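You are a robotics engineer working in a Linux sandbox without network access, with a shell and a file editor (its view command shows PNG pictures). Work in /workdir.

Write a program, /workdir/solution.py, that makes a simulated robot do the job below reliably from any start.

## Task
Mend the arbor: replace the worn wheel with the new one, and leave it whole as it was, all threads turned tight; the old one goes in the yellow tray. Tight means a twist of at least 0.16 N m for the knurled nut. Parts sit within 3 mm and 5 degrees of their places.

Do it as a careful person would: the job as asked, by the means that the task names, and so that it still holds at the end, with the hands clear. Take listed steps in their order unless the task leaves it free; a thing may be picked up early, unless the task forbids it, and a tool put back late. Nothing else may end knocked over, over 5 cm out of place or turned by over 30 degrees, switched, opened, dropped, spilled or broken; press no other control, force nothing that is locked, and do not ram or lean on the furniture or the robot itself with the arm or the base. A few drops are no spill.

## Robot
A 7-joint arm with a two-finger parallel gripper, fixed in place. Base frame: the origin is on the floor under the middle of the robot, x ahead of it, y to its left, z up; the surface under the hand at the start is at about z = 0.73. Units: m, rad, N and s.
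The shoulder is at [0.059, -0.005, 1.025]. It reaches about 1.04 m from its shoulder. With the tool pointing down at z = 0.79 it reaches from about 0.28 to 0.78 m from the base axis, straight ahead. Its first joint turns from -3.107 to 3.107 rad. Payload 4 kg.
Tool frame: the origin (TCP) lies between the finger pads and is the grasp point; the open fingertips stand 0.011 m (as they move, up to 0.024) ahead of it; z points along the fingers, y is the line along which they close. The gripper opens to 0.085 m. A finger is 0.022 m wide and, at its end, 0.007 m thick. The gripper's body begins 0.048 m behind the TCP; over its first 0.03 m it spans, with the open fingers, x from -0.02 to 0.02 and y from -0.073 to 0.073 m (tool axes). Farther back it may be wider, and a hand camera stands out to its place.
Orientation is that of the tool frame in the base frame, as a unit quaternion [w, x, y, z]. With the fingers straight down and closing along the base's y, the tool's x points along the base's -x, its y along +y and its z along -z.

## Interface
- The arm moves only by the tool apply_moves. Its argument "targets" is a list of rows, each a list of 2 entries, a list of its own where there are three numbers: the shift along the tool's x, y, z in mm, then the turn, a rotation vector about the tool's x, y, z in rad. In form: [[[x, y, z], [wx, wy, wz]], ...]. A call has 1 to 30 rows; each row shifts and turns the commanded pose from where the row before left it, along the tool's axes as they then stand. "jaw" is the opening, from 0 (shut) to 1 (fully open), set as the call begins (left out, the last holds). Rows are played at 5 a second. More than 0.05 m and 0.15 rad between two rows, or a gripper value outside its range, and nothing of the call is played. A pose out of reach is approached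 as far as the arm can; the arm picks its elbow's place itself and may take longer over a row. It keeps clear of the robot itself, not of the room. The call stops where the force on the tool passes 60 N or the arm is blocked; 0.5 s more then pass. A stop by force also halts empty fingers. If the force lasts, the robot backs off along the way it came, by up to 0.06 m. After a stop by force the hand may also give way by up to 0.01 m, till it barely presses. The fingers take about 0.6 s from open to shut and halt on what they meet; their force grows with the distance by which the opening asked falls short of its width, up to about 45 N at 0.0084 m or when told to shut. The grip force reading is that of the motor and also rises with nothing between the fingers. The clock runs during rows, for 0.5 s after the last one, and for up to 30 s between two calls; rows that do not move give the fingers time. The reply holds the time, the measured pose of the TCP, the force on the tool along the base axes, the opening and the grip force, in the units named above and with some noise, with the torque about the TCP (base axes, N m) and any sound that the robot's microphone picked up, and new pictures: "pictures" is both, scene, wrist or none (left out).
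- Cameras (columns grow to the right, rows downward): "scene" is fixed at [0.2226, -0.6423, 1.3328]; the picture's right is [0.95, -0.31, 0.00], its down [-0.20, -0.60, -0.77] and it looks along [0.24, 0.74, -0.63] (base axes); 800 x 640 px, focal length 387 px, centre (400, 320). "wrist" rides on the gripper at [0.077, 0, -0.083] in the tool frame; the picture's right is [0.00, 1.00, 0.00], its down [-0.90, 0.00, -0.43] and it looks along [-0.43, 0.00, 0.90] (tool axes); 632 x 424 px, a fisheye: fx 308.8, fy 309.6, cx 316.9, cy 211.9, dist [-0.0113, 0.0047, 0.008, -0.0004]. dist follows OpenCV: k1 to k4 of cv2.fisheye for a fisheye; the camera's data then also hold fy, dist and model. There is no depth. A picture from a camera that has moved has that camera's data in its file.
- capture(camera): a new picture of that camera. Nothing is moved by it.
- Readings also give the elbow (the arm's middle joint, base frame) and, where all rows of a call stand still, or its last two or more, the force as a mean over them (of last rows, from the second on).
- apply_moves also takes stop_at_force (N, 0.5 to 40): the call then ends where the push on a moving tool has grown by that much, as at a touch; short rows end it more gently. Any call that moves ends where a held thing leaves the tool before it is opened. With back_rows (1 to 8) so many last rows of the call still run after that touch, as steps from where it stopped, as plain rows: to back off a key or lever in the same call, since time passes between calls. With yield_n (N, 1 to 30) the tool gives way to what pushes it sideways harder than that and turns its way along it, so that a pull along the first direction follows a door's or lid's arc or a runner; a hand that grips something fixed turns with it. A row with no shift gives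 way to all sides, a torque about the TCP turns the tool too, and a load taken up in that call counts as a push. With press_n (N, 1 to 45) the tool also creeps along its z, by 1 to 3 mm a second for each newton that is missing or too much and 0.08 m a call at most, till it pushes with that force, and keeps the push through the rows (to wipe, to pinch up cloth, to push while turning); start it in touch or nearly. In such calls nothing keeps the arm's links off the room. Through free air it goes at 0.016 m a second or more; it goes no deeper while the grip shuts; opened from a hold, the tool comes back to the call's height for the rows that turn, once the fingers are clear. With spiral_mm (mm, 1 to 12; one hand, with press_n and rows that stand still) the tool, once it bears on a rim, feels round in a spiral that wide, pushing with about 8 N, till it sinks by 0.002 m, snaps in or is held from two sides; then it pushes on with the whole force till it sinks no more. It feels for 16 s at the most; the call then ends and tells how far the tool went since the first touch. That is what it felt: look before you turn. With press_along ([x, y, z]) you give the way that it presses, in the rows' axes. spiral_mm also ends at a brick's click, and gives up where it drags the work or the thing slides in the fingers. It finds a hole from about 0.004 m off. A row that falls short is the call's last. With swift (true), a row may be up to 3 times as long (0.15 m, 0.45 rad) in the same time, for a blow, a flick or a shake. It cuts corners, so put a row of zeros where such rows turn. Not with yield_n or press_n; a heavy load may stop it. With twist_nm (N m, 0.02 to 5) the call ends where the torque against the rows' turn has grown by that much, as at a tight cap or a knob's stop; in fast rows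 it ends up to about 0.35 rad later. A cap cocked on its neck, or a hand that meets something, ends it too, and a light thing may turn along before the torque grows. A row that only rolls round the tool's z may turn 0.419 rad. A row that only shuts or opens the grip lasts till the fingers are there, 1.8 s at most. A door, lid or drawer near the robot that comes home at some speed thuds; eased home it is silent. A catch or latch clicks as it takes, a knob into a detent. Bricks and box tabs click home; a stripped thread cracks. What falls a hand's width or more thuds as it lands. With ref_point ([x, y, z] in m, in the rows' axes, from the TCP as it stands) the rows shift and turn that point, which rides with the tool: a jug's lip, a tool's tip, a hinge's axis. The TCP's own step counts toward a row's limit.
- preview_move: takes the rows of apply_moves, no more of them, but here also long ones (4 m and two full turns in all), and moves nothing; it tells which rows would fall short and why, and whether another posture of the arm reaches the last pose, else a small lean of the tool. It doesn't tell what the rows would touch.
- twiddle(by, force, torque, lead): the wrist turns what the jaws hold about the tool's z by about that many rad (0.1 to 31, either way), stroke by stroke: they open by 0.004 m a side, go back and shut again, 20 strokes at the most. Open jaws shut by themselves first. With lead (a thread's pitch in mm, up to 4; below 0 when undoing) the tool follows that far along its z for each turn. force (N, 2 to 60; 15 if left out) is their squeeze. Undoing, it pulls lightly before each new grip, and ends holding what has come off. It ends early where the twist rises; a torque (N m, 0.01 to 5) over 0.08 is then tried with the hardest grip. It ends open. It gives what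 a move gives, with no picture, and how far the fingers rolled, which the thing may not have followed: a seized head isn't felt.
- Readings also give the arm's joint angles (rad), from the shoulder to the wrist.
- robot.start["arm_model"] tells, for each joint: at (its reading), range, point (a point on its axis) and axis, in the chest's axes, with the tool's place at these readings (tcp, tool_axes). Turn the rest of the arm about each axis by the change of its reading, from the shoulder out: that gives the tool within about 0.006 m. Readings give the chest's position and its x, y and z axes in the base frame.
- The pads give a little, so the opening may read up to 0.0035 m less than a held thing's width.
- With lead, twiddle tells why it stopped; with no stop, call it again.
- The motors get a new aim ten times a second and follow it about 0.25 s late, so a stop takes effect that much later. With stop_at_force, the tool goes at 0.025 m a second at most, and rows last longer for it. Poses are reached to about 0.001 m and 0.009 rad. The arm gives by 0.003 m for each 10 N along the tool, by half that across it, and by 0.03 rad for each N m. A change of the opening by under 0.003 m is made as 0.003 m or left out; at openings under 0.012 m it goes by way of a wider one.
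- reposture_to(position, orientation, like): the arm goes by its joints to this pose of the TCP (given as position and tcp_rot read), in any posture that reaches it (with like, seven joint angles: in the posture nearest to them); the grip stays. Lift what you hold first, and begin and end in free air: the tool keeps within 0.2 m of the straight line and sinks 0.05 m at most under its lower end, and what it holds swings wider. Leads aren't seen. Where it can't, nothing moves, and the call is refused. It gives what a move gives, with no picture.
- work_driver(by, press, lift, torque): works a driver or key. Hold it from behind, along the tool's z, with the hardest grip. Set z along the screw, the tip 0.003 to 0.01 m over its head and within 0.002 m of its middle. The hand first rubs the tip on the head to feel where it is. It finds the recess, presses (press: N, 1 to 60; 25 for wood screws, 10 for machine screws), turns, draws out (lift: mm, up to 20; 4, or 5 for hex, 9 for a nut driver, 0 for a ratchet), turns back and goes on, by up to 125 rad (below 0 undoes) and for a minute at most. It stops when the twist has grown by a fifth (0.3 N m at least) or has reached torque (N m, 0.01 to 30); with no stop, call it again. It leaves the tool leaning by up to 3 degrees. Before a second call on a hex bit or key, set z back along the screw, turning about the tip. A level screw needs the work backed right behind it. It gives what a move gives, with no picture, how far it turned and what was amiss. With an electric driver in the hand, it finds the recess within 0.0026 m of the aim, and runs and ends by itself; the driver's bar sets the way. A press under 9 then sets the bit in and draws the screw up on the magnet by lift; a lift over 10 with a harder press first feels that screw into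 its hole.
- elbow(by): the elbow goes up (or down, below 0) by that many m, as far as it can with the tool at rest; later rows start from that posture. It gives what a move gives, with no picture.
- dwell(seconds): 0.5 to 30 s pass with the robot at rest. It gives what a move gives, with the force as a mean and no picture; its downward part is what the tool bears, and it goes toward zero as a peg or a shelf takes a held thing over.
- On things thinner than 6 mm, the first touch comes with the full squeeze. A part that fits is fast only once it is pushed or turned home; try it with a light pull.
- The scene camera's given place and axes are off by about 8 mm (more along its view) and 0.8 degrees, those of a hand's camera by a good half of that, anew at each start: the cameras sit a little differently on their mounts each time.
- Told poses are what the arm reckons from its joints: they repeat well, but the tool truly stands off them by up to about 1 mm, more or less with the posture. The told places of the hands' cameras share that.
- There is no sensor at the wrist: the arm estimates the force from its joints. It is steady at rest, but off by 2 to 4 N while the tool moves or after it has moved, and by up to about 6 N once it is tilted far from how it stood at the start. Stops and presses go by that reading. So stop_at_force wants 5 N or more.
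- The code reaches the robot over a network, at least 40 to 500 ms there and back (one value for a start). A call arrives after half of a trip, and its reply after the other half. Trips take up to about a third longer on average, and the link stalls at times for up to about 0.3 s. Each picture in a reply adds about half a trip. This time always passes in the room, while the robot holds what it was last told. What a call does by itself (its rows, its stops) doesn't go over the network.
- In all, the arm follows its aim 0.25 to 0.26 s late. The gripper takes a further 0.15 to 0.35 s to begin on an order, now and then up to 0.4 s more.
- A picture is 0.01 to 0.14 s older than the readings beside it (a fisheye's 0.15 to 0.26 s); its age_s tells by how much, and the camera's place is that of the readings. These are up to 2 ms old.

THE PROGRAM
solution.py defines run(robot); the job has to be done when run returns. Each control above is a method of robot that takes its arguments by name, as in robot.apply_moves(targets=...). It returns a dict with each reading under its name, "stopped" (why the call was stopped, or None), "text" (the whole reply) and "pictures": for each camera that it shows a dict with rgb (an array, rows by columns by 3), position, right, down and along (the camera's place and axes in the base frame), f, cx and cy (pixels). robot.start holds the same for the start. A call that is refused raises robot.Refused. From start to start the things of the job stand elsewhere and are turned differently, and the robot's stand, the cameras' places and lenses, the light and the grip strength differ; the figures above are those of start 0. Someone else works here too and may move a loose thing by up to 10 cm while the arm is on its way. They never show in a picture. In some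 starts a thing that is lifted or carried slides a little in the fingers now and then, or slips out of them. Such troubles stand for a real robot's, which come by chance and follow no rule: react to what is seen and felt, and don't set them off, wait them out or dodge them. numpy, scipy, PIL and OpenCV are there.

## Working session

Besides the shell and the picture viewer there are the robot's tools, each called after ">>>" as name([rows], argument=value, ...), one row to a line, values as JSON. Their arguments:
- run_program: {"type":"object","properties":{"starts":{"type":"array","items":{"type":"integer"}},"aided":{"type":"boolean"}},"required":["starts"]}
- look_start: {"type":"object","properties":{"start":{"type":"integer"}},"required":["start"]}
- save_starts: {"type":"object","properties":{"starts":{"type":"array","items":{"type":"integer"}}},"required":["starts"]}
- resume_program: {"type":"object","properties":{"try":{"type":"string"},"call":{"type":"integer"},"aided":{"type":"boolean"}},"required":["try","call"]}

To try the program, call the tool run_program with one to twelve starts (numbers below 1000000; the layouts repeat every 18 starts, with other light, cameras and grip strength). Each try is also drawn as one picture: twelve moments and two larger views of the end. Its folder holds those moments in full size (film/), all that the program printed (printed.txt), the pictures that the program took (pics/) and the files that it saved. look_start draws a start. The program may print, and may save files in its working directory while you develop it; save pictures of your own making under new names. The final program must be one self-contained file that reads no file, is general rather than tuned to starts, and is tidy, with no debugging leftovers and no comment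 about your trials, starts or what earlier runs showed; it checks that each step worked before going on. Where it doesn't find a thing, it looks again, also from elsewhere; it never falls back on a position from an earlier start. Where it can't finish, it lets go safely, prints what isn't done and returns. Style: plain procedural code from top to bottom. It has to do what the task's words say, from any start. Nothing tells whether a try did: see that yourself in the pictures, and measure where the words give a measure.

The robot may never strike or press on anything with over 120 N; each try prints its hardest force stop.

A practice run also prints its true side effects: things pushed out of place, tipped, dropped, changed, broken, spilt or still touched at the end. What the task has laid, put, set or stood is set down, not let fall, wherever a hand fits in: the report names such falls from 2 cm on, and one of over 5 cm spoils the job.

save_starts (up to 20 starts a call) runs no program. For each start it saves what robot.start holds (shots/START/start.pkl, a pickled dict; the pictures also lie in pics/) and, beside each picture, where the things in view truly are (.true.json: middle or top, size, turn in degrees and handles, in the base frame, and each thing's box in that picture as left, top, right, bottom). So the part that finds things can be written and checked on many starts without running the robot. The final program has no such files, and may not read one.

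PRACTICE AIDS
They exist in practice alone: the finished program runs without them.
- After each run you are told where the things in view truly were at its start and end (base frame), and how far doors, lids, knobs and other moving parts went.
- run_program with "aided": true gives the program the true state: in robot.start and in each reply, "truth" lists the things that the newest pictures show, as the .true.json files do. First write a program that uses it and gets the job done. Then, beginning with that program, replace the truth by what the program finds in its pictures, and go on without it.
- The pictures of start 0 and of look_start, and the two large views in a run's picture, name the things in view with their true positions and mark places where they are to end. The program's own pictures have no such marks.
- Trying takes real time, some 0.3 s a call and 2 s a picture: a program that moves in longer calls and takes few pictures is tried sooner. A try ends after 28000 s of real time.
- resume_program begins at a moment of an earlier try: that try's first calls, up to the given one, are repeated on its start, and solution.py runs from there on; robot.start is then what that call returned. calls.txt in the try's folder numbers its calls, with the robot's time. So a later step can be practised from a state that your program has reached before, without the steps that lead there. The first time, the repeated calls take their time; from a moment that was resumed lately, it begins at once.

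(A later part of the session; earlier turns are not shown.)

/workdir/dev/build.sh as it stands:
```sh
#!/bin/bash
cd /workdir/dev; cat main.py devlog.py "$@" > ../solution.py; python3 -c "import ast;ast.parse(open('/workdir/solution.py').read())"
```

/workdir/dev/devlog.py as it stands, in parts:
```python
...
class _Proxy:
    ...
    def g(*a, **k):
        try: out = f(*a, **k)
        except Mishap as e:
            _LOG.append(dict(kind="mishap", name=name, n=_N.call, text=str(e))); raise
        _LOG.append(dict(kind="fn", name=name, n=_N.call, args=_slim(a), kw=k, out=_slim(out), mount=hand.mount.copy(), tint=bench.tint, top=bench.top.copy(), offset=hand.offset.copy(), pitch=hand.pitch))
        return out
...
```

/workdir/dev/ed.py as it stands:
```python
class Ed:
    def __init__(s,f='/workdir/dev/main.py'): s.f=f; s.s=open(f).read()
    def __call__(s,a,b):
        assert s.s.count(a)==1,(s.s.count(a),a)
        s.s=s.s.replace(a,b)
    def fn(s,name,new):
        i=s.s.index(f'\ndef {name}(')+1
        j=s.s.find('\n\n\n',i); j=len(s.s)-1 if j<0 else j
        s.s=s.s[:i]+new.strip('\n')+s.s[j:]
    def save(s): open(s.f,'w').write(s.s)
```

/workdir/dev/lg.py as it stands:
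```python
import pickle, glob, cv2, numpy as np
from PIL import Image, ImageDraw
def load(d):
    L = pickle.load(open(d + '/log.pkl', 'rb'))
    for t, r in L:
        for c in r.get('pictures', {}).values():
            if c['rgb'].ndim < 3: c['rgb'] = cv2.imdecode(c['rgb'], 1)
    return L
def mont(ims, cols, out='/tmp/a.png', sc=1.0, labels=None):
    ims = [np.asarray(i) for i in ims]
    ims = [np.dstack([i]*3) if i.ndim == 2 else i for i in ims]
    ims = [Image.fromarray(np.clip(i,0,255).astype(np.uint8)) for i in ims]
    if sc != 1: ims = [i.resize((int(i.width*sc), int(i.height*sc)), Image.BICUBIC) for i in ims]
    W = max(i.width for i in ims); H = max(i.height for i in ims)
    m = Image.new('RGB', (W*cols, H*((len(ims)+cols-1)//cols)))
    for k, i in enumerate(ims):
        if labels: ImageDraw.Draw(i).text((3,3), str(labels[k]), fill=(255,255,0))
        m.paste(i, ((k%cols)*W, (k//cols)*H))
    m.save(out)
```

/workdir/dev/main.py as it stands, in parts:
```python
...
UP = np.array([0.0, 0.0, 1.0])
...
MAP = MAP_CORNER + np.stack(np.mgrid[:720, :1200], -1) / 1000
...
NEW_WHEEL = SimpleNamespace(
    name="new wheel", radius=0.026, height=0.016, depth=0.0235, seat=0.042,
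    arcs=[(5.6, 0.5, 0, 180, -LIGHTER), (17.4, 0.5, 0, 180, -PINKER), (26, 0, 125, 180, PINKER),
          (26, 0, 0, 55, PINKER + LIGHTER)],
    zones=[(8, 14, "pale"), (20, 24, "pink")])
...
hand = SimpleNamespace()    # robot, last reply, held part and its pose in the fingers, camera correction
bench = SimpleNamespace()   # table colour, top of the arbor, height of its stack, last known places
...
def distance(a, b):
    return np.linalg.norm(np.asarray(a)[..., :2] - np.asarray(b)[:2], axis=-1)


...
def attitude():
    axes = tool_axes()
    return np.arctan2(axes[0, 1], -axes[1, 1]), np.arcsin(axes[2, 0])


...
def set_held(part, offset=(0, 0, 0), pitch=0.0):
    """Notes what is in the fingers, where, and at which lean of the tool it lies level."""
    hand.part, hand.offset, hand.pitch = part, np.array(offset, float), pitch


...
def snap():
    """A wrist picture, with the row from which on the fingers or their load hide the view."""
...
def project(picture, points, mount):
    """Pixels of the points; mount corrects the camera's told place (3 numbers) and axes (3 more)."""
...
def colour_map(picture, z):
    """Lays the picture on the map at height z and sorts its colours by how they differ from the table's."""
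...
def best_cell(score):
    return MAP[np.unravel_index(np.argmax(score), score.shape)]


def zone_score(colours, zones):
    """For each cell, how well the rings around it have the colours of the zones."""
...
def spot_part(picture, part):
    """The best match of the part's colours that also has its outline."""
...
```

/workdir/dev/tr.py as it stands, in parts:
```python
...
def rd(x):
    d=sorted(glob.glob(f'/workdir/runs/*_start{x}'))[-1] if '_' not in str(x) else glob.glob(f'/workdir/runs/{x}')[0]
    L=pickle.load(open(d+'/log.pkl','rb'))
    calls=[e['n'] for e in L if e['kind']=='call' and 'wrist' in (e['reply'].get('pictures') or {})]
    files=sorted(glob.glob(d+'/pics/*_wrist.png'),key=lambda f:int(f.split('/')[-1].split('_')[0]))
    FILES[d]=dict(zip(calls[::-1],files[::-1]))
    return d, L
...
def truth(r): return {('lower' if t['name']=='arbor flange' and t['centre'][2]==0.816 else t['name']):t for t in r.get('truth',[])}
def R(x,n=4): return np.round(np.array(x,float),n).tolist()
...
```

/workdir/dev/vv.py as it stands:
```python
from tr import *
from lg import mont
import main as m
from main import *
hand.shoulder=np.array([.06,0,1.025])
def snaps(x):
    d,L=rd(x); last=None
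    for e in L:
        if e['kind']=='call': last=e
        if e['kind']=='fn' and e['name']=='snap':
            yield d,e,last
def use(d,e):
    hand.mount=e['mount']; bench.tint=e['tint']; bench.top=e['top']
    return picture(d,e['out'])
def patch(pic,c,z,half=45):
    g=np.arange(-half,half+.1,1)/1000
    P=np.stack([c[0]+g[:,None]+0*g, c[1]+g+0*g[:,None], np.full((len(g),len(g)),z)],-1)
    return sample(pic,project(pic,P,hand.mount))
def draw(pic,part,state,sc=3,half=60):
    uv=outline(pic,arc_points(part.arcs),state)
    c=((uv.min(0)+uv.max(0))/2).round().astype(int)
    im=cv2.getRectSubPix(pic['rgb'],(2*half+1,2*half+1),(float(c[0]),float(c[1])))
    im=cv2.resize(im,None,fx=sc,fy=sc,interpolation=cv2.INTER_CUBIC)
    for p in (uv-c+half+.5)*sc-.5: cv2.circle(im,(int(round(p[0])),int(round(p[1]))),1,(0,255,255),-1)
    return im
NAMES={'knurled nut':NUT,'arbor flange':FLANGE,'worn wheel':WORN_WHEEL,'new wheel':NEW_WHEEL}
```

```bash
cd /workdir/dev; cat > t10.py <<'E'
from tr import *
import main as m
for x in sys.argv[1:]:
    d,L=rd(x); s=''
    for e in L:
        if e['kind']=='call' and e['name']!='capture' and ('tighten' in e['chain'] or ('slide_on' in e['chain'] and e['part']=='nut')):
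            r=e['reply']; m.hand.reply=r; c=e['chain'][-2]
            if 'stack_height' in e['chain'] or 'reach_for_stack' in e['chain']: continue
            if c=='go' and 'tighten' in e['chain']: continue
            if c=='roll' and r['width']>.03: s+='\n'; continue
            tag='G' if 'grip' in e['chain'] else 'R' if 'release' in e['chain'] else c[0]
            s+=f" {tag}{e['n']}(y{m.attitude()[0]:.2f} z{(r['position'][2]-.877)*1000:.1f} T{r['wrist_torque'][2]}{' STOP' if r['stopped'] else ''})"
    print(x,s, [round(e['out'],4) for e in L if e['kind']=='fn' and e['name']=='stack_height'][-3:],round(L[-1]['top'][2],4) if 'top' in L[-1] else [round(e['top'][2],4) for e in L if 'top' in e][-1])
E
python3 t10.py 012_start59 012_start61 012_start63
```

```text
012_start59  g194(y-0.45 z27.5 T0.04) g195(y1.68 z26.4 T0.07) g197(y1.68 z23.7 T0.15) g198(y1.68 z23.8 T0.12) g199(y1.68 z11.6 T0.17 STOP) g200(y-2.29 z10.7 T0.17) g201(y-2.29 z10.7 T0.19) g202(y-2.29 z10.7 T0.18) g203(y-2.29 z10.7 T0.16) G215(y2.51 z9.8 T0.2) r216(y-1.50 z8.9 T0.11) R217(y-1.50 z8.8 T0.08)
 G220(y2.51 z9.6 T-0.05) r221(y-1.50 z8.2 T0.1) R222(y-1.50 z8.3 T0.04)
 G225(y2.51 z7.4 T0.12) r226(y-1.49 z6.3 T0.07) R227(y-1.49 z6.3 T0.13)
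 G230(y2.50 z7.6 T0.05) r231(y-1.49 z6.5 T0.12) R232(y-1.49 z6.6 T0.1)
 G235(y2.50 z6.4 T0.15) r236(y-1.50 z5.3 T0.09) R237(y-1.49 z4.8 T0.03)
 G240(y2.51 z5.3 T0.03) r241(y-1.50 z4.4 T-0.01) R242(y-1.50 z4.4 T0.04)
 G245(y2.50 z5.0 T0.0) r246(y-1.50 z4.0 T0.05) R247(y-1.50 z3.9 T0.05)
 G250(y2.51 z2.7 T0.14) r251(y-1.50 z2.0 T0.07) R252(y-1.50 z2.0 T-0.01)
 G255(y2.51 z2.6 T-0.13) r256(y0.98 z2.2 T0.1 STOP) r257(y0.59 z2.4 T0.09) r258(y0.41 z2.4 T0.36) r259(y0.23 z2.3 T0.35) R260(y0.22 z2.4 T0.01) [np.float64(0.8732), np.float64(0.8732), np.float64(0.8652)] 0.8652
012_start61  g184(y-0.25 z27.0 T-0.03) g185(y0.66 z26.4 T0.3 STOP) g203(y-2.66 z28.0 T-0.05) g204(y1.30 z27.4 T0.05) g205(y1.30 z27.5 T0.05) g207(y1.31 z24.6 T0.34) g208(y1.31 z24.4 T-0.01) g209(y1.31 z11.8 T0.27 STOP) g210(y-2.66 z10.7 T0.11) g211(y-2.66 z10.7 T0.1) g212(y-2.65 z10.7 T0.1) g213(y-2.65 z10.7 T0.13) G225(y2.15 z8.8 T0.12) r226(y-1.86 z7.9 T0.06) R227(y-1.86 z8.0 T0.0)
 G230(y2.14 z6.6 T0.18) r231(y-1.86 z5.9 T0.22) R232(y-1.87 z6.1 T0.07)
 G235(y2.15 z6.2 T0.01) r236(y-1.86 z4.9 T0.1) R237(y-1.87 z5.1 T-0.16)
 G240(y2.15 z5.6 T0.09) r241(y-1.86 z4.5 T-0.04) R242(y-1.86 z4.2 T0.16)
 G245(y2.14 z5.1 T-0.03) r246(y-1.86 z4.3 T0.11) R247(y-1.87 z4.3 T0.14)
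 G250(y2.14 z3.0 T0.17) r251(y-1.86 z1.9 T-0.03) R252(y-1.87 z2.0 T0.07)
 G255(y2.15 z2.7 T0.18) r256(y-1.86 z1.7 T0.05) R257(y-1.86 z1.4 T0.14)
 G260(y2.14 z2.0 T0.08) r261(y-1.87 z0.9 T-0.04) R262(y-1.87 z0.9 T-0.14)
 G265(y2.14 z0.8 T0.12) r266(y0.18 z0.4 T-0.01 STOP) r267(y-0.21 z0.2 T-0.02) r268(y-0.38 z0.1 T0.5) r269(y-0.56 z0.0 T0.42) R270(y-0.57 z0.1 T0.04) [np.float64(0.8725), np.float64(0.8725), np.float64(0.8644)] 0.8645
012_start63  g183(y-0.08 z25.4 T-0.27) g184(y1.48 z24.7 T-0.22) g186(y1.48 z22.2 T-0.13) g187(y1.48 z21.9 T-0.26) g188(y1.48 z9.6 T-0.22 STOP) g189(y-2.49 z8.5 T-0.1) g190(y-2.49 z8.5 T-0.1) g191(y-2.48 z8.5 T-0.06) g192(y-2.48 z8.5 T-0.04) G204(y2.32 z7.7 T-0.08) r205(y-1.69 z6.8 T-0.14) R206(y-1.69 z6.7 T-0.14)
 G209(y2.31 z6.6 T-0.19) r210(y-1.69 z5.9 T-0.17) R211(y-1.69 z5.9 T-0.21)
 G214(y2.32 z5.6 T-0.03) r215(y-1.69 z5.0 T-0.11) R216(y-1.69 z5.1 T-0.17)
 G219(y2.32 z4.3 T-0.23) r220(y-1.68 z3.4 T-0.09) R221(y-1.68 z3.3 T-0.35)
 G224(y2.31 z4.6 T-0.24) r225(y-1.68 z3.6 T-0.13) R226(y-1.68 z3.5 T-0.2)
 G229(y2.31 z2.4 T-0.26) r230(y-1.69 z1.5 T-0.18) R231(y-1.69 z1.6 T-0.07)
 G234(y2.32 z2.5 T-0.1) r235(y-1.68 z1.7 T-0.2) R236(y-1.69 z1.6 T-0.17)
 G239(y2.32 z1.4 T-0.23) r240(y-1.69 z0.2 T-0.13) R241(y-1.69 z-1.0 T-0.3)
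 G244(y2.32 z0.0 T-0.16) r245(y0.50 z-0.6 T-0.4 STOP) r246(y0.12 z-0.6 T0.03) r247(y-0.07 z-0.6 T-0.28) r248(y-0.24 z-0.6 T0.26) R249(y-0.25 z-0.6 T-0.19) [np.float64(0.8721), np.float64(0.8721), np.float64(0.8641)] 0.8642
```

```bash
cd /workdir/dev; python3 tr.py 012_start55 150 162 | cut -c1-190 | grep -v "go x"; echo; python3 tr.py 012_start58 122 134 | cut -c1-190| grep -v "go x"; echo; python3 tr.py 012_start62 0 30 | cut -c1-150| grep -v "go x\|tray_o\|spot_arb"; python3 - <<'E'
from vv import *
ims=[]
for d,e,last in snaps('012_start62'):
    if e['n']<=19: ims.append(use(d,e)['rgb'])
mont(ims,3,sc=.7)
E
```

```text
151 318s run>put_on>pick_up>search>look>set_opening x1 {'jaw': 1.0} p[0.754, -0.112, 0.9002] F[0.0, -1.0, 1.0] Tz0.18 w0.0853 
153 SNAP run>put_on>pick_up>search>look>snap new wh[0.754, -0.11, 0.83]/0 arbor [0.614, -0.165, 0.736]/0 knurle[0.595, -0.085, 0.737]/0 worn w[0.709, -0.345, 0.742]/0
   fit flange n1 [0.6142, -0.1669, 0.7463, 0.0, -0.0001] q1.00
   spot_part [ 0.615 -0.167]
   fit flange n1 [0.6142, -0.1669, 0.7463, 0.0, -0.0001] q1.00
   plan_grip [array([ 0.6142275 , -0.16690662,  0.75932044]), np.float64(-0.29262875512398406), np.float64(0.0)]
156 SNAP run>put_on>pick_up>snap new wh[0.754, -0.11, 0.83]/0 arbor [0.568, -0.142, 0.736]/0 knurle[0.595, -0.085, 0.737]/0 worn w[0.709, -0.345, 0.742]/0
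   fit flange n2 [0.6141, -0.1648, 0.7685, 0.0061, 0.0038] q0.15
   !! put_on: the flange is not where it was seen
   stack_height 0.8378
159 SNAP run>put_on>pick_up>search>look>snap new wh[0.754, -0.11, 0.83]/0 arbor [0.568, -0.142, 0.736]/0 knurle[0.595, -0.085, 0.737]/0 worn w[0.709, -0.345, 0.742]/0
   fit flange n1 [0.5691, -0.1443, 0.7466, 0.0004, -0.0001] q0.93
   spot_part [ 0.568 -0.144]
161 SNAP run>put_on>pick_up>search>look>snap new wh[0.754, -0.11, 0.83]/0 arbor [0.568, -0.142, 0.736]/0 knurle[0.595, -0.085, 0.737]/0 worn w[0.709, -0.345, 0.742]/0
   fit flange n1 [0.5684, -0.1434, 0.7462, 0.0, -0.0] q1.00
   spot_part [ 0.569 -0.144]
   fit flange n1 [0.5684, -0.1434, 0.7462, 0.0, -0.0] q1.00
   plan_grip [array([ 0.56841964, -0.14337536,  0.75915094]), np.float64(-0.27499499408008804), np.float64(-3.0814879110195774e-33)]

122 SNAP run>stow_worn_wheel>search>look>snap new wh[0.778, 0.06, 0.746]/18 arbor [0.537, -0.181, 0.736]/0 knurle[0.524, -0.102, 0.737]/0 worn w[0.701, -0.358, 0.742]/0
   tray_outline [array([ 0.70117122, -0.35824585]), np.float64(-0.0525829173011243), np.True_]
   fit worn wheel n1 [0.7014, -0.3572, 0.7508, -0.0013, -0.0007] q1.00
   spot_part [ 0.701 -0.357]
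   tray_outline [array([ 0.70117122, -0.35824585]), np.float64(-0.0525829173011243), np.True_]
   stow_worn_wheel None
   stack_height 0.822
124 SNAP run>put_on>pick_up>search>look>snap new wh[0.778, 0.06, 0.746]/18 arbor [0.537, -0.181, 0.736]/0 knurle[0.524, -0.102, 0.737]/0 worn w[0.701, -0.358, 0.742]/0
   fit new wheel n1 [0.7802, 0.0615, 0.751, 0.0511, 0.0145] q0.88
   spot_part [0.78  0.062]
   fit new wheel n1 [0.7802, 0.0615, 0.751, 0.0511, 0.0145] q0.88
   fit new wheel n1 [0.7809, 0.0615, 0.7536, 0.2582, 0.0055] q0.96
   fit new wheel n1 [0.7807, 0.0617, 0.7537, 0.1064, 0.0945] q0.96
   fit new wheel n1 [0.7805, 0.0617, 0.7525, 0.0654, 0.0361] q0.96
   fit new wheel n1 [0.7802, 0.0616, 0.7513, 0.0416, 0.0174] q0.89
   fit new wheel n1 [0.7805, 0.0614, 0.7526, 0.0653, 0.0001] q0.93
   fit new wheel n1 [0.7807, 0.0615, 0.7519, 0.1097, -0.0472] q1.00
   plan_grip [array([0.77941067, 0.06204501, 0.76064081]), np.float64(-0.39415117701083535), np.float64(0.031138904882539037)]
127 SNAP run>put_on>pick_up>snap new wh[0.823, 0.004, 0.738]/0 arbor [0.537, -0.181, 0.736]/0 knurle[0.524, -0.102, 0.737]/0 worn w[0.701, -0.358, 0.742]/0
   fit new wheel n2 [0.7802, 0.0615, 0.7501, 0.0585, 0.0137] q0.03
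   fit new wheel n2 [0.7807, 0.0616, 0.7507, 0.1913, 0.0152] q0.03
   fit new wheel n2 [0.7807, 0.0617, 0.7542, 0.1061, 0.0982] q0.04
   fit new wheel n2 [0.7803, 0.0617, 0.749, 0.079, 0.0222] q0.04
   fit new wheel n2 [0.7802, 0.0615, 0.7517, 0.0304, 0.0158] q0.03
   fit new wheel n2 [0.7805, 0.0615, 0.7527, 0.0746, 0.0116] q0.03
   fit new wheel n2 [0.7807, 0.0615, 0.7512, 0.0951, -0.027] q0.03
   !! put_on: the new wheel is not where it was seen
   stack_height 0.822
130 SNAP run>put_on>pick_up>search>look>snap new wh[0.835, -0.02, 0.738]/0 arbor [0.537, -0.181, 0.736]/0 knurle[0.524, -0.102, 0.737]/0 worn w[0.701, -0.358, 0.742]/0
   fit new wheel n1 [0.835, -0.0181, 0.7484, -0.0013, -0.0047] q1.00
   spot_part [ 0.835 -0.018]
132 SNAP run>put_on>pick_up>search>look>snap new wh[0.835, -0.02, 0.738]/0 arbor [0.537, -0.181, 0.736]/0 knurle[0.524, -0.102, 0.737]/0 worn w[0.701, -0.358, 0.742]/0
   fit new wheel n1 [0.8359, -0.0189, 0.75, 0.034, 0.0009] q1.00
   spot_part [ 0.836 -0.019]
   fit new wheel n1 [0.8359, -0.0189, 0.75, 0.034, 0.0009] q1.00
   fit new wheel n1 [0.8362, -0.0189, 0.7509, 0.101, 0.0015] q1.00
   fit new wheel n1 [0.8361, -0.0187, 0.7512, 0.068, 0.0561] q1.00
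   fit new wheel n1 [0.8358, -0.0187, 0.7512, -0.0419, 0.0846] q1.00
   fit new wheel n1 [0.8357, -0.0189, 0.7515, -0.1175, -0.0105] q1.00
   fit new wheel n1 [0.8358, -0.0191, 0.7512, -0.0491, -0.0955] q1.00
   fit new wheel n1 [0.8361, -0.0191, 0.7508, 0.0763, -0.073] q1.00
   plan_grip [array([ 0.8335649 , -0.01880199,  0.75855666]), np.float64(-0.02416853235828535), np.float64(0.15000000000000002)]

1 7s run>begin x0 {'position': [0.55, 0.0, 1.08], 'orientation': [np.float64(6.123233995736766e-17), np.float64(1.0), np.float64(0.0), np.float64(0.0)
3 SNAP run>take_stock>look>snap new wh[0.492, 0.004, 0.747]/0 arbor [0.541, -0.136, 0.844]/0 knurle[0.541, -0.136, 0.857]/0 worn w[0.541, -0.136, 0.83
   spot_part None
5 SNAP run>take_stock>look>snap new wh[0.492, 0.004, 0.747]/0 arbor [0.541, -0.136, 0.844]/0 knurle[0.541, -0.136, 0.857]/0 worn w[0.541, -0.136, 0.83
   spot_part None
7 SNAP run>take_stock>look>snap new wh[0.492, 0.004, 0.747]/0 arbor [0.541, -0.136, 0.844]/0 knurle[0.541, -0.136, 0.857]/0 worn w[0.541, -0.136, 0.83
   spot_part None
9 SNAP run>take_stock>look>snap new wh[0.492, 0.004, 0.747]/0 arbor [0.541, -0.136, 0.844]/0 knurle[0.541, -0.136, 0.857]/0 worn w[0.541, -0.136, 0.83
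   spot_part None
11 SNAP run>take_stock>look>snap new wh[0.492, 0.004, 0.747]/0 arbor [0.541, -0.136, 0.844]/0 knurle[0.541, -0.136, 0.857]/0 worn w[0.541, -0.136, 0.8
   spot_part None
13 SNAP run>take_stock>look>snap new wh[0.492, 0.004, 0.747]/0 arbor [0.541, -0.136, 0.844]/0 knurle[0.541, -0.136, 0.857]/0 worn w[0.541, -0.136, 0.8
   spot_part None
15 SNAP run>take_stock>look>snap new wh[0.492, 0.004, 0.747]/0 arbor [0.541, -0.136, 0.844]/0 knurle[0.541, -0.136, 0.857]/0 worn w[0.541, -0.136, 0.8
   spot_part None
17 SNAP run>take_stock>look>snap new wh[0.492, 0.004, 0.747]/0 arbor [0.541, -0.136, 0.844]/0 knurle[0.541, -0.136, 0.857]/0 worn w[0.541, -0.136, 0.8
   spot_part None
   !! take_stock: no sight of the new wheel
19 SNAP run>take_stock>look>snap new wh[0.492, 0.004, 0.747]/0 arbor [0.541, -0.136, 0.844]/0 knurle[0.541, -0.136, 0.857]/0 worn w[0.541, -0.136, 0.8
   spot_part None
21 SNAP run>take_stock>look>snap new wh[0.492, 0.004, 0.747]/0 arbor [0.541, -0.136, 0.844]/0 knurle[0.541, -0.136, 0.857]/0 worn w[0.541, -0.136, 0.8
   spot_part None
23 SNAP run>take_stock>look>snap new wh[0.492, 0.004, 0.747]/0 arbor [0.541, -0.136, 0.844]/0 knurle[0.541, -0.136, 0.857]/0 worn w[0.541, -0.136, 0.8
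   spot_part None
25 SNAP run>take_stock>look>snap new wh[0.492, 0.004, 0.747]/0 arbor [0.541, -0.136, 0.844]/0 knurle[0.541, -0.136, 0.857]/0 worn w[0.541, -0.136, 0.8
   spot_part None
27 SNAP run>take_stock>look>snap new wh[0.492, 0.004, 0.747]/0 arbor [0.541, -0.136, 0.844]/0 knurle[0.541, -0.136, 0.857]/0 worn w[0.541, -0.136, 0.8
   fit new wheel n1 [0.4968, 0.0083, 0.7499, -0.0128, 0.001] q1.00
   spot_part [0.497 0.009]
   take_stock None
29 SNAP run>measure_arbor>search>look>snap new wh[0.492, 0.004, 0.747]/0 arbor [0.541, -0.136, 0.844]/0 knurle[0.541, -0.136, 0.857]/0 worn w[0.541, -
```

View /tmp/a.png

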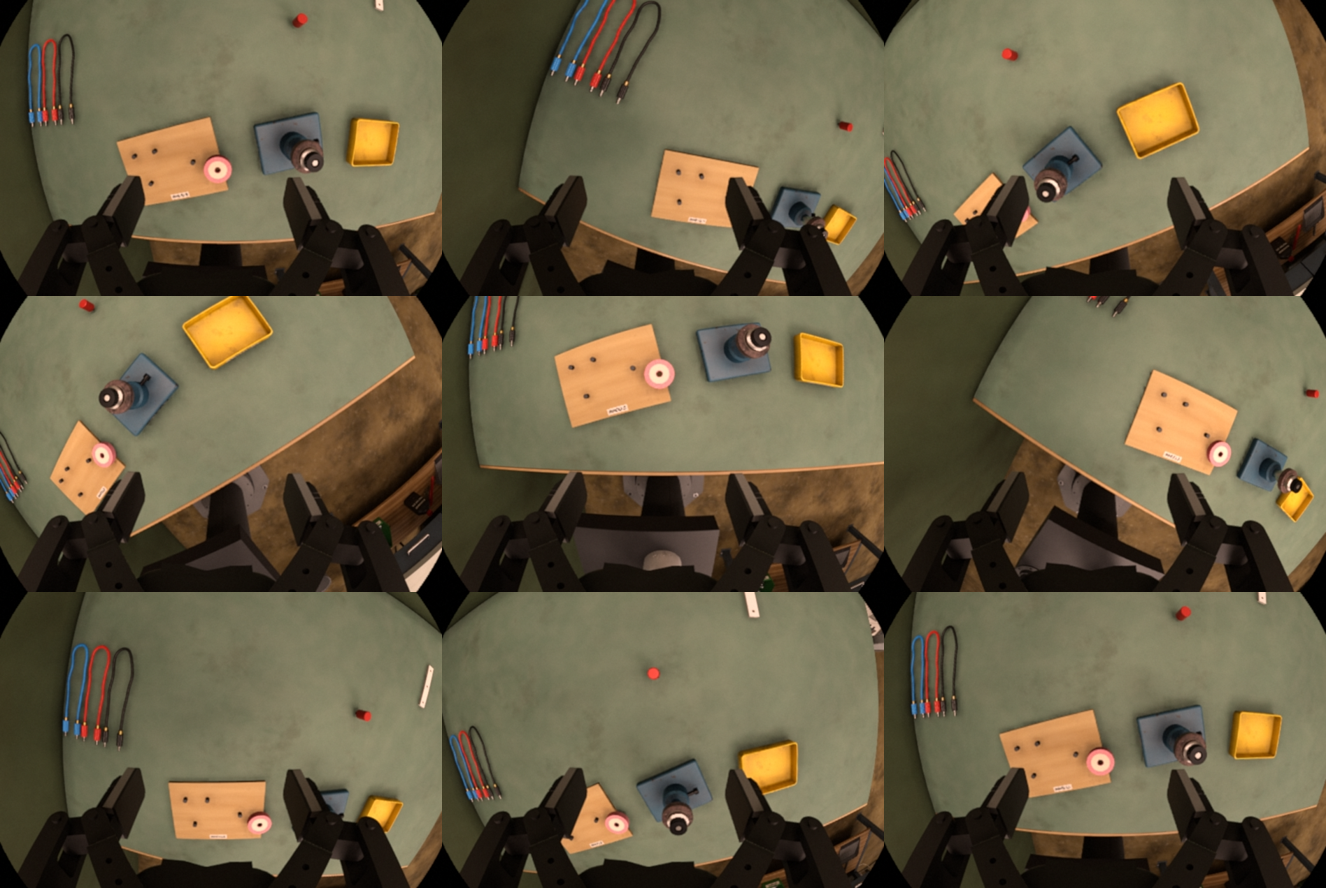

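```bash
cd /workdir/dev; cat t4.py; python3 - <<'E'
from vv import *
for d,e,last in snaps('012_start62'):
    if e['n'] in (3,11,27) or 140<e['n']<156:
        pic=use(d,e); t=truth(last['reply']).get('new wheel')
        if not t: continue
        bench.tint=[x for x in rd('012_start62')[1] if 'tint' in x][-1]['tint']
        P=patch(pic,np.array(t['centre'])+[.002,.002,0],.755)[...,:3]; rr=np.hypot(*np.mgrid[-45:46,-45:46])
        o=[]
        for a,b in ((8,14),(20,24),(34,44)):
            c=np.median(P[(rr>=a)&(rr<=b)],0); l=np.log(c+8); o.append((c.round(),R([l[0]-l[1]-bench.tint[0],l[2]-l[1]-bench.tint[1]],2)))
        print(e['n'],R(bench.tint,2),o)
E
```

```text
# detection check over logged pictures
from vv import *
import collections
stat=collections.Counter()
for x in sys.argv[1:]:
    seen=set()
    for d,e,c in snaps(x):
        if e['tint'] is None or c['part'] or not any(k in c['chain'] for k in('look',)): continue
        key=tuple(np.round(e['out']['position'],2))+(e['n']>40,)
        if key in seen: continue
        seen.add(key)
        pic=use(d,e); T=truth(c['reply'])
        for n,part in list(NAMES.items())+[('stack',STACK)]:
            if part is STACK:
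                if e['n']>40: continue
                t=T.get('knurled nut'); f=spot_arbor(pic); top=None if t is None else np.array(t['centre'])+.007*UP
            else:
                if e['n']<40 and part is not NEW_WHEEL: continue
                t=T.get(n); f=spot_part(pic,part); top=None if t is None else np.array(t['centre'])+UP*part.height/2
                if t and t['centre'][2]>.8: 
                    if part is not NEW_WHEEL: continue
            vis=False
            if top is not None:
                uv=project(pic,top,hand.mount); vis=25<uv[1]<pic['last_row']-25 and 130<uv[0]<500
            if f is not None and (top is None or distance(f,top)>.025): r='FALSE'
            elif f is None and vis: r='MISS'
            else: r='hit' if f is not None else 'none'
            stat[n,r]+=1
            if r in('FALSE','MISS'): print(x,e['n'],n,r,f,top,R(pic['position'],2))
print(sorted(stat.items()))
3 [0.02, -0.25] [(array([254., 206., 171.], dtype=float32), [0.18, 0.07]), (array([251., 146., 134.], dtype=float32), [0.5, 0.17]), (array([138., 119.,  88.], dtype=float32), [0.12, -0.04])]
11 [0.02, -0.25] [(array([255., 231., 192.], dtype=float32), [0.07, 0.07]), (array([252., 161., 151.], dtype=float32), [0.41, 0.19]), (array([199., 137.,  97.], dtype=float32), [0.34, -0.07])]
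27 [0.02, -0.25] [(array([253., 207., 172.], dtype=float32), [0.17, 0.07]), (array([248., 144., 135.], dtype=float32), [0.5, 0.19]), (array([179., 123.,  86.], dtype=float32), [0.34, -0.08])]
146 [0.02, -0.25] [(array([23., 18., 12.], dtype=float32), [0.16, -0.0]), (array([20., 16., 10.], dtype=float32), [0.15, -0.01]), (array([24., 19., 13.], dtype=float32), [0.15, -0.0])]
148 [0.02, -0.25] [(array([255., 217., 178.], dtype=float32), [0.13, 0.06]), (array([252., 147., 138.], dtype=float32), [0.5, 0.19]), (array([196., 133.,  89.], dtype=float32), [0.34, -0.13])]
151 [0.02, -0.25] [(array([254., 207., 167.], dtype=float32), [0.18, 0.04]), (array([247., 130., 124.], dtype=float32), [0.59, 0.2]), (array([172., 121.,  82.], dtype=float32), [0.31, -0.12])]
```

>>> save_starts(starts=[1000,1001,1002,1003,1004,1005,1006,1007,1008,1009,1010,1011,1012,1013,1014,1015,1016,1017,1018,1019])

```text
shots/1000: start.pkl, pics/000_scene.true.json, pics/000_wrist.true.json
shots/1001: start.pkl, pics/000_scene.true.json, pics/000_wrist.true.json
shots/1002: start.pkl, pics/000_scene.true.json, pics/000_wrist.true.json
shots/1003: start.pkl, pics/000_scene.true.json, pics/000_wrist.true.json
shots/1004: start.pkl, pics/000_scene.true.json, pics/000_wrist.true.json
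shots/1005: start.pkl, pics/000_scene.true.json, pics/000_wrist.true.json
shots/1006: start.pkl, pics/000_scene.true.json, pics/000_wrist.true.json
shots/1007: start.pkl, pics/000_scene.true.json, pics/000_wrist.true.json
shots/1008: start.pkl, pics/000_scene.true.json, pics/000_wrist.true.json
shots/1009: start.pkl, pics/000_scene.true.json, pics/000_wrist.true.json
shots/1010: start.pkl, pics/000_scene.true.json, pics/000_wrist.true.json
shots/1011: start.pkl, pics/000_scene.true.json, pics/000_wrist.true.json
shots/1012: start.pkl, pics/000_scene.true.json, pics/000_wrist.true.json
shots/1013: start.pkl, pics/000_scene.true.json, pics/000_wrist.true.json
shots/1014: start.pkl, pics/000_scene.true.json, pics/000_wrist.true.json
shots/1015: start.pkl, pics/000_scene.true.json, pics/000_wrist.true.json
shots/1016: start.pkl, pics/000_scene.true.json, pics/000_wrist.true.json
shots/1017: start.pkl, pics/000_scene.true.json, pics/000_wrist.true.json
shots/1018: start.pkl, pics/000_scene.true.json, pics/000_wrist.true.json
shots/1019: start.pkl, pics/000_scene.true.json, pics/000_wrist.true.json
```

>>> save_starts(starts=[1020,1021,1022,1023,1024,1025,1026,1027,1028,1029,1030,1031,1032,1033,1034,1035,1036,1037,1038,1039])

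```text
shots/1020: start.pkl, pics/000_scene.true.json, pics/000_wrist.true.json
shots/1021: start.pkl, pics/000_scene.true.json, pics/000_wrist.true.json
shots/1022: start.pkl, pics/000_scene.true.json, pics/000_wrist.true.json
shots/1023: start.pkl, pics/000_scene.true.json, pics/000_wrist.true.json
shots/1024: start.pkl, pics/000_scene.true.json, pics/000_wrist.true.json
shots/1025: start.pkl, pics/000_scene.true.json, pics/000_wrist.true.json
shots/1026: start.pkl, pics/000_scene.true.json, pics/000_wrist.true.json
shots/1027: start.pkl, pics/000_scene.true.json, pics/000_wrist.true.json
shots/1028: start.pkl, pics/000_scene.true.json, pics/000_wrist.true.json
shots/1029: start.pkl, pics/000_scene.true.json, pics/000_wrist.true.json
shots/1030: start.pkl, pics/000_scene.true.json, pics/000_wrist.true.json
shots/1031: start.pkl, pics/000_scene.true.json, pics/000_wrist.true.json
shots/1032: start.pkl, pics/000_scene.true.json, pics/000_wrist.true.json
shots/1033: start.pkl, pics/000_scene.true.json, pics/000_wrist.true.json
shots/1034: start.pkl, pics/000_scene.true.json, pics/000_wrist.true.json
shots/1035: start.pkl, pics/000_scene.true.json, pics/000_wrist.true.json
shots/1036: start.pkl, pics/000_scene.true.json, pics/000_wrist.true.json
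shots/1037: start.pkl, pics/000_scene.true.json, pics/000_wrist.true.json
shots/1038: start.pkl, pics/000_scene.true.json, pics/000_wrist.true.json
shots/1039: start.pkl, pics/000_scene.true.json, pics/000_wrist.true.json
```

>>> save_starts(starts=[1040,1041,1042,1043,1044,1045,1046,1047,1048,1049,1050,1051,1052,1053,1054,1055,1056,1057,1058,1059])

```text
shots/1040: start.pkl, pics/000_scene.true.json, pics/000_wrist.true.json
shots/1041: start.pkl, pics/000_scene.true.json, pics/000_wrist.true.json
shots/1042: start.pkl, pics/000_scene.true.json, pics/000_wrist.true.json
shots/1043: start.pkl, pics/000_scene.true.json, pics/000_wrist.true.json
shots/1044: start.pkl, pics/000_scene.true.json, pics/000_wrist.true.json
shots/1045: start.pkl, pics/000_scene.true.json, pics/000_wrist.true.json
shots/1046: start.pkl, pics/000_scene.true.json, pics/000_wrist.true.json
shots/1047: start.pkl, pics/000_scene.true.json, pics/000_wrist.true.json
shots/1048: start.pkl, pics/000_scene.true.json, pics/000_wrist.true.json
shots/1049: start.pkl, pics/000_scene.true.json, pics/000_wrist.true.json
shots/1050: start.pkl, pics/000_scene.true.json, pics/000_wrist.true.json
shots/1051: start.pkl, pics/000_scene.true.json, pics/000_wrist.true.json
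shots/1052: start.pkl, pics/000_scene.true.json, pics/000_wrist.true.json
shots/1053: start.pkl, pics/000_scene.true.json, pics/000_wrist.true.json
shots/1054: start.pkl, pics/000_scene.true.json, pics/000_wrist.true.json
shots/1055: start.pkl, pics/000_scene.true.json, pics/000_wrist.true.json
shots/1056: start.pkl, pics/000_scene.true.json, pics/000_wrist.true.json
shots/1057: start.pkl, pics/000_scene.true.json, pics/000_wrist.true.json
shots/1058: start.pkl, pics/000_scene.true.json, pics/000_wrist.true.json
shots/1059: start.pkl, pics/000_scene.true.json, pics/000_wrist.true.json
```

```bash
cd /workdir/dev; python3 - <<'E'
from ed import Ed
r=Ed()
r('''"table": table & (light > -0.9),''','''"table": table & (light > -0.9) & ~glare,''')
r('''    plain = ~table & (red > 0.04)''','''    glare = (light > 0.4) & (red < 0.25) & (blue > -0.12)
    plain = ~table & (red > 0.04)''')
r('''"pale": plain & (light > -0.4),''','''"pale": plain & (light > -0.4) | glare,''')
r.save()
E
cat > t11.py <<'E'
from vv import *
import collections
stat=collections.Counter(); ims=[]; lab=[]; tints=[]
for d in sorted(glob.glob('/workdir/shots/*')):
    st=pickle.load(open(d+'/start.pkl','rb')); T={t['name']:t for t in (lambda j:j if isinstance(j,list) else j.get('things',j))(json.load(open(d+'/pics/000_wrist.true.json')))}
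    class Rb:
        def capture(s,camera): return st
    hand.robot=Rb(); hand.reply=st; hand.mount=np.zeros(6); set_held(None); bench.tint=None; bench.top=np.array([0,0,.864])
    pic=snap(); o=[]
    for n,f,tn,dz in (('arbor',spot_arbor,'knurled nut',.007),('tray',spot_tray,'yellow tray',.015),('wheel',lambda p:spot_part(p,NEW_WHEEL),'new wheel',.008)):
        found=f(pic); t=T.get(tn); vis=False
        if t:
            uv=project(pic,np.array(t['centre'])+dz*UP,hand.mount); vis=25<uv[1]<pic['last_row']-20 and 60<uv[0]<570
        r='FALSE' if found is not None and t and distance(found,t['centre'])>.03 else 'MISS' if found is None and vis else 'hit' if found is not None else 'none'
        stat[n,r]+=1
        if r in('FALSE','MISS'):
            z=''
            if n=='wheel': z=round(float(zone_score(colour_map(pic,.75),NEW_WHEEL.zones).max()),2)
            print(d[-4:],n,r,R(uv,0),z,R(bench.tint,2)); ims.append(pic['rgb']); lab.append(f'{d[-4:]} {n}')
    tints.append(bench.tint)
print(sorted(stat.items())); print(np.min(tints,0),np.max(tints,0))
if ims: mont(ims[:12],4,sc=.5,labels=lab)
E
python3 t11.py
```

```text
ts/0 arbor FALSE [465.0, 254.0]  [-0.11, -0.19]
s/10 tray FALSE [405.0, 254.0]  [-0.15, -0.11]
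1005 tray FALSE [285.0, 242.0]  [-0.07, -0.26]
1008 arbor FALSE [109.0, 259.0]  [-0.12, -0.2]
1016 tray FALSE [301.0, 263.0]  [-0.07, -0.18]
1019 tray FALSE [161.0, 257.0]  [-0.11, -0.19]
1022 tray FALSE [169.0, 243.0]  [-0.17, -0.15]
1034 arbor FALSE [68.0, 224.0]  [-0.01, -0.26]
1037 arbor FALSE [539.0, 238.0]  [-0.06, -0.22]
1037 tray FALSE [338.0, 252.0]  [-0.06, -0.22]
1044 wheel MISS [452.0, 165.0] 0.34 [-0.08, -0.21]
1052 tray FALSE [302.0, 262.0]  [-0.16, -0.19]
1053 tray FALSE [214.0, 251.0]  [-0.17, -0.2]
1054 tray FALSE [217.0, 251.0]  [-0.15, -0.18]
1058 tray FALSE [196.0, 244.0]  [-0.14, -0.18]
s/11 tray FALSE [247.0, 244.0]  [-0.1, -0.2]
s/14 tray FALSE [292.0, 250.0]  [-0.19, -0.1]
ts/8 wheel MISS [189.0, 188.0] 0.15 [-0.05, -0.25]
[(('arbor', 'FALSE'), 4), (('arbor', 'hit'), 14), (('arbor', 'none'), 60), (('tray', 'FALSE'), 12), (('tray', 'hit'), 37), (('tray', 'none'), 29), (('wheel', 'MISS'), 2), (('wheel', 'hit'), 46), (('wheel', 'none'), 30)]
[-0.19432211 -0.47393203] [ 0.16281652 -0.09792638]
```

```bash
cd /workdir/dev; cat > /tmp/t.py <<'E'
import sys; sys.path.insert(0,'/workdir/dev')
from vv import *
rr=np.hypot(*np.mgrid[-45:46,-45:46]); ims=[];lab=[];rows=[]
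for d in sorted(glob.glob('/workdir/shots/*')):
    st=pickle.load(open(d+'/start.pkl','rb')); T={t['name']:t for t in (lambda j:j if isinstance(j,list) else j.get('things',j))(json.load(open(d+'/pics/000_wrist.true.json')))}
    class Rb:
        def capture(s,camera): return st
    hand.robot=Rb(); hand.reply=st; hand.mount=np.zeros(6); set_held(None); bench.tint=None; bench.top=np.array([0,0,.864])
    pic=snap(); t=T.get('new wheel')
    if not t: continue
    uv=project(pic,np.array(t['centre']),hand.mount)
    if not(25<uv[1]<pic['last_row']-20 and 60<uv[0]<570): continue
    C=colour_map(pic,.755); s=zone_score(C,NEW_WHEEL.zones)*(distance(MAP,t['centre'])<.02); c=best_cell(s)
    P=patch(pic,c,.755)[...,:3]; o=[]
    for a,b in ((8,14),(20,24)):
        v=np.median(P[(rr>=a)&(rr<=b)],0); l=np.log(v+8); o+=[R(v,0),R([l[0]-l[1]-bench.tint[0],l[2]-l[1]-bench.tint[1]],2)]
    rows.append((float(s.max()),d[-4:],o,R(bench.tint,2),P))
rows.sort(key=lambda r:r[0])
for r in rows[:10]: print(round(r[0],2),*r[1:4])
mont([r[4] for r in rows[:10]],5,sc=2.5,labels=[r[1] for r in rows[:10]])
E
python3 /tmp/t.py
```

```text
0.14 ts/8 [[253.0, 239.0, 234.0], [0.11, 0.23], [251.0, 217.0, 209.0], [0.19, 0.21]] [-0.05, -0.25]
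0.34 1044 [[254.0, 250.0, 247.0], [0.09, 0.19], [251.0, 214.0, 205.0], [0.24, 0.17]] [-0.08, -0.21]
0.66 ts/3 [[249.0, 249.0, 248.0], [0.12, 0.18], [247.0, 217.0, 215.0], [0.25, 0.18]] [-0.12, -0.19]
0.8 1059 [[254.0, 236.0, 209.0], [0.2, 0.06], [244.0, 167.0, 157.0], [0.49, 0.12]] [-0.13, -0.18]
0.98 1034 [[255.0, 254.0, 229.0], [0.01, 0.16], [252.0, 187.0, 177.0], [0.3, 0.21]] [-0.01, -0.26]
1.0 1025 [[255.0, 252.0, 208.0], [0.08, 0.1], [252.0, 169.0, 158.0], [0.46, 0.22]] [-0.07, -0.28]
1.0 ts/7 [[254.0, 249.0, 222.0], [0.13, 0.07], [249.0, 173.0, 174.0], [0.47, 0.2]] [-0.11, -0.19]
1.0 1016 [[255.0, 251.0, 230.0], [0.08, 0.1], [251.0, 186.0, 182.0], [0.35, 0.16]] [-0.07, -0.18]
1.0 1019 [[233.0, 222.0, 193.0], [0.16, 0.06], [226.0, 150.0, 148.0], [0.51, 0.18]] [-0.11, -0.19]
1.0 1023 [[255.0, 254.0, 254.0], [0.15, 0.16], [253.0, 212.0, 217.0], [0.32, 0.18]] [-0.15, -0.16]
```

View /tmp/a.png

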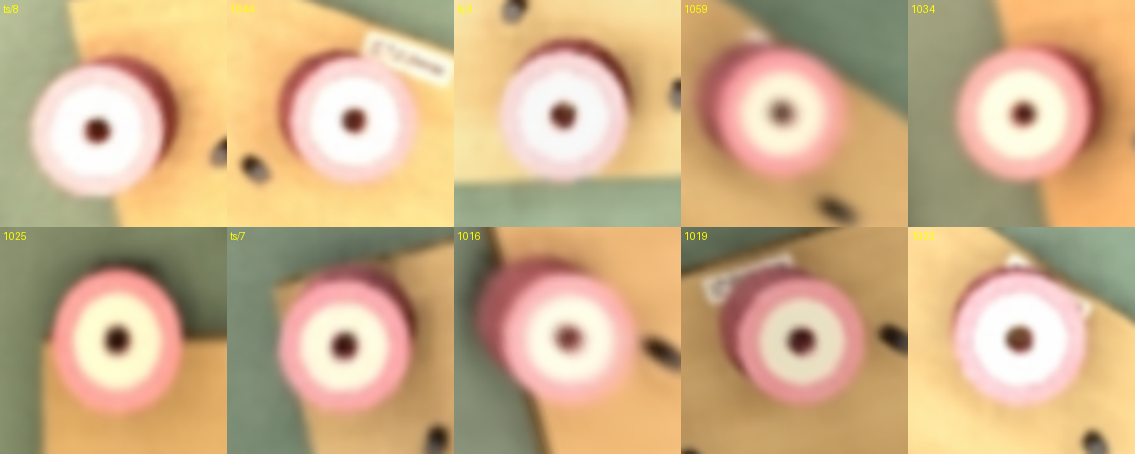

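```bash
cd /workdir/dev; python3 - <<'E'
from ed import Ed
r=Ed()
i=r.s.index('    table = seen & (np.abs(red) < 0.1)'); j=r.s.index('        "dark": plain')
r.s=r.s[:i]+'''    glare = r > np.log(253)
    table = seen & (np.abs(red) < 0.1) & (np.abs(blue) < 0.1) & ~glare
    light = g - np.median(g[table if table.any() else seen])
    plain = ~table & (red > 0.04) & (red < 0.36) & (blue > -0.12) & (blue - red < 0.12)
    washed_out = glare & (red < 0.36) & (blue > -0.03)
    colours = {
        "table": table & (light > -0.9),
        "wood": ((red > 0.2) & (blue < -0.1) | glare & (blue < -0.03)) & (blue > -0.5) & (light > -0.6),
        "yellow": blue < -0.5,
        "blue": (blue > 0.12) & (blue - red > 0.12) & ~glare,
        "pink": (red > 0.24) & (blue > -0.05) & (red + light / 2 > 0.3) | washed_out & (r > g + 0.04),
        "brown": (red > 0.22) & (blue > -0.1) & (red + light / 2 < 0.33),
        "pale": plain & (light > -0.4) | washed_out,
'''+r.s[j:]
r.save()
E
python3 /tmp/t.py | head -4; python3 t11.py | grep -v "tray FALSE\|arbor FALSE"; python3 - <<'E'
import pickle,glob,numpy as np,cv2
rows=[]
for d in sorted(glob.glob('/workdir/shots/*')):
    im=pickle.load(open(d+'/start.pkl','rb'))['pictures']['wrist']['rgb'].astype(np.float32)
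    c=im[20:200,150:480]; m=np.median(c.reshape(-1,3),0); noise=np.median(np.abs(c-cv2.GaussianBlur(c,(0,0),1.5)))
    f=im[300:420,100:530].mean(-1); sharp=np.percentile(np.abs(np.diff(f,axis=1)),99.5)/np.ptp(np.percentile(f,[5,95]))
    rows.append((int(d.split('/')[-1]),*m,np.log(m[0]/m[1]),np.log(m[2]/m[1]),noise,sharp))
rows=np.array(rows)
for k,n in ((2,'green'),(4,'r/g'),(5,'b/g'),(6,'noise'),(7,'sharp')):
    o=np.argsort(rows[:,k]); print(n,[(int(rows[i,0]),round(rows[i,k],2)) for i in list(o[:4])+list(o[-4:])])
E
```

```text
0.8 1059 [[254.0, 236.0, 209.0], [0.2, 0.06], [244.0, 167.0, 157.0], [0.49, 0.12]] [-0.13, -0.18]
0.96 ts/3 [[249.0, 248.0, 248.0], [0.12, 0.18], [246.0, 217.0, 215.0], [0.25, 0.18]] [-0.12, -0.19]
1.0 ts/7 [[254.0, 249.0, 222.0], [0.13, 0.07], [249.0, 173.0, 174.0], [0.47, 0.2]] [-0.11, -0.19]
1.0 ts/8 [[254.0, 254.0, 254.0], [0.05, 0.25], [253.0, 226.0, 219.0], [0.16, 0.22]] [-0.05, -0.25]
[(('arbor', 'FALSE'), 4), (('arbor', 'hit'), 14), (('arbor', 'none'), 60), (('tray', 'FALSE'), 12), (('tray', 'hit'), 37), (('tray', 'none'), 29), (('wheel', 'hit'), 48), (('wheel', 'none'), 30)]
[-0.19432211 -0.47393203] [ 0.16281652 -0.09792638]
green [(1012, np.float64(53.0)), (1024, np.float64(58.0)), (1021, np.float64(63.0)), (1003, np.float64(63.0)), (1054, np.float64(164.0)), (3, np.float64(172.0)), (1044, np.float64(174.0)), (1023, np.float64(180.0))]
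r/g [(14, np.float64(-0.21)), (1000, np.float64(-0.19)), (1041, np.float64(-0.19)), (1047, np.float64(-0.18)), (1021, np.float64(0.21)), (1039, np.float64(0.22)), (13, np.float64(0.23)), (1009, np.float64(0.26))]
b/g [(1012, np.float64(-0.6)), (1003, np.float64(-0.59)), (1042, np.float64(-0.57)), (1021, np.float64(-0.56)), (1031, np.float64(-0.12)), (1038, np.float64(-0.11)), (10, np.float64(-0.11)), (14, np.float64(-0.1))]
noise [(10, np.float64(0.49)), (1026, np.float64(0.57)), (1019, np.float64(0.59)), (12, np.float64(0.6)), (1039, np.float64(1.68)), (1042, np.float64(1.69)), (15, np.float64(1.71)), (1045, np.float64(1.71))]
sharp [(1022, np.float64(0.23)), (2, np.float64(0.23)), (9, np.float64(0.24)), (1015, np.float64(0.24)), (1052, np.float64(0.47)), (1003, np.float64(0.49)), (11, np.float64(0.49)), (1014, np.float64(0.5))]
```

```bash
cd /workdir/dev; ./build.sh
```

```text
(no output)
```

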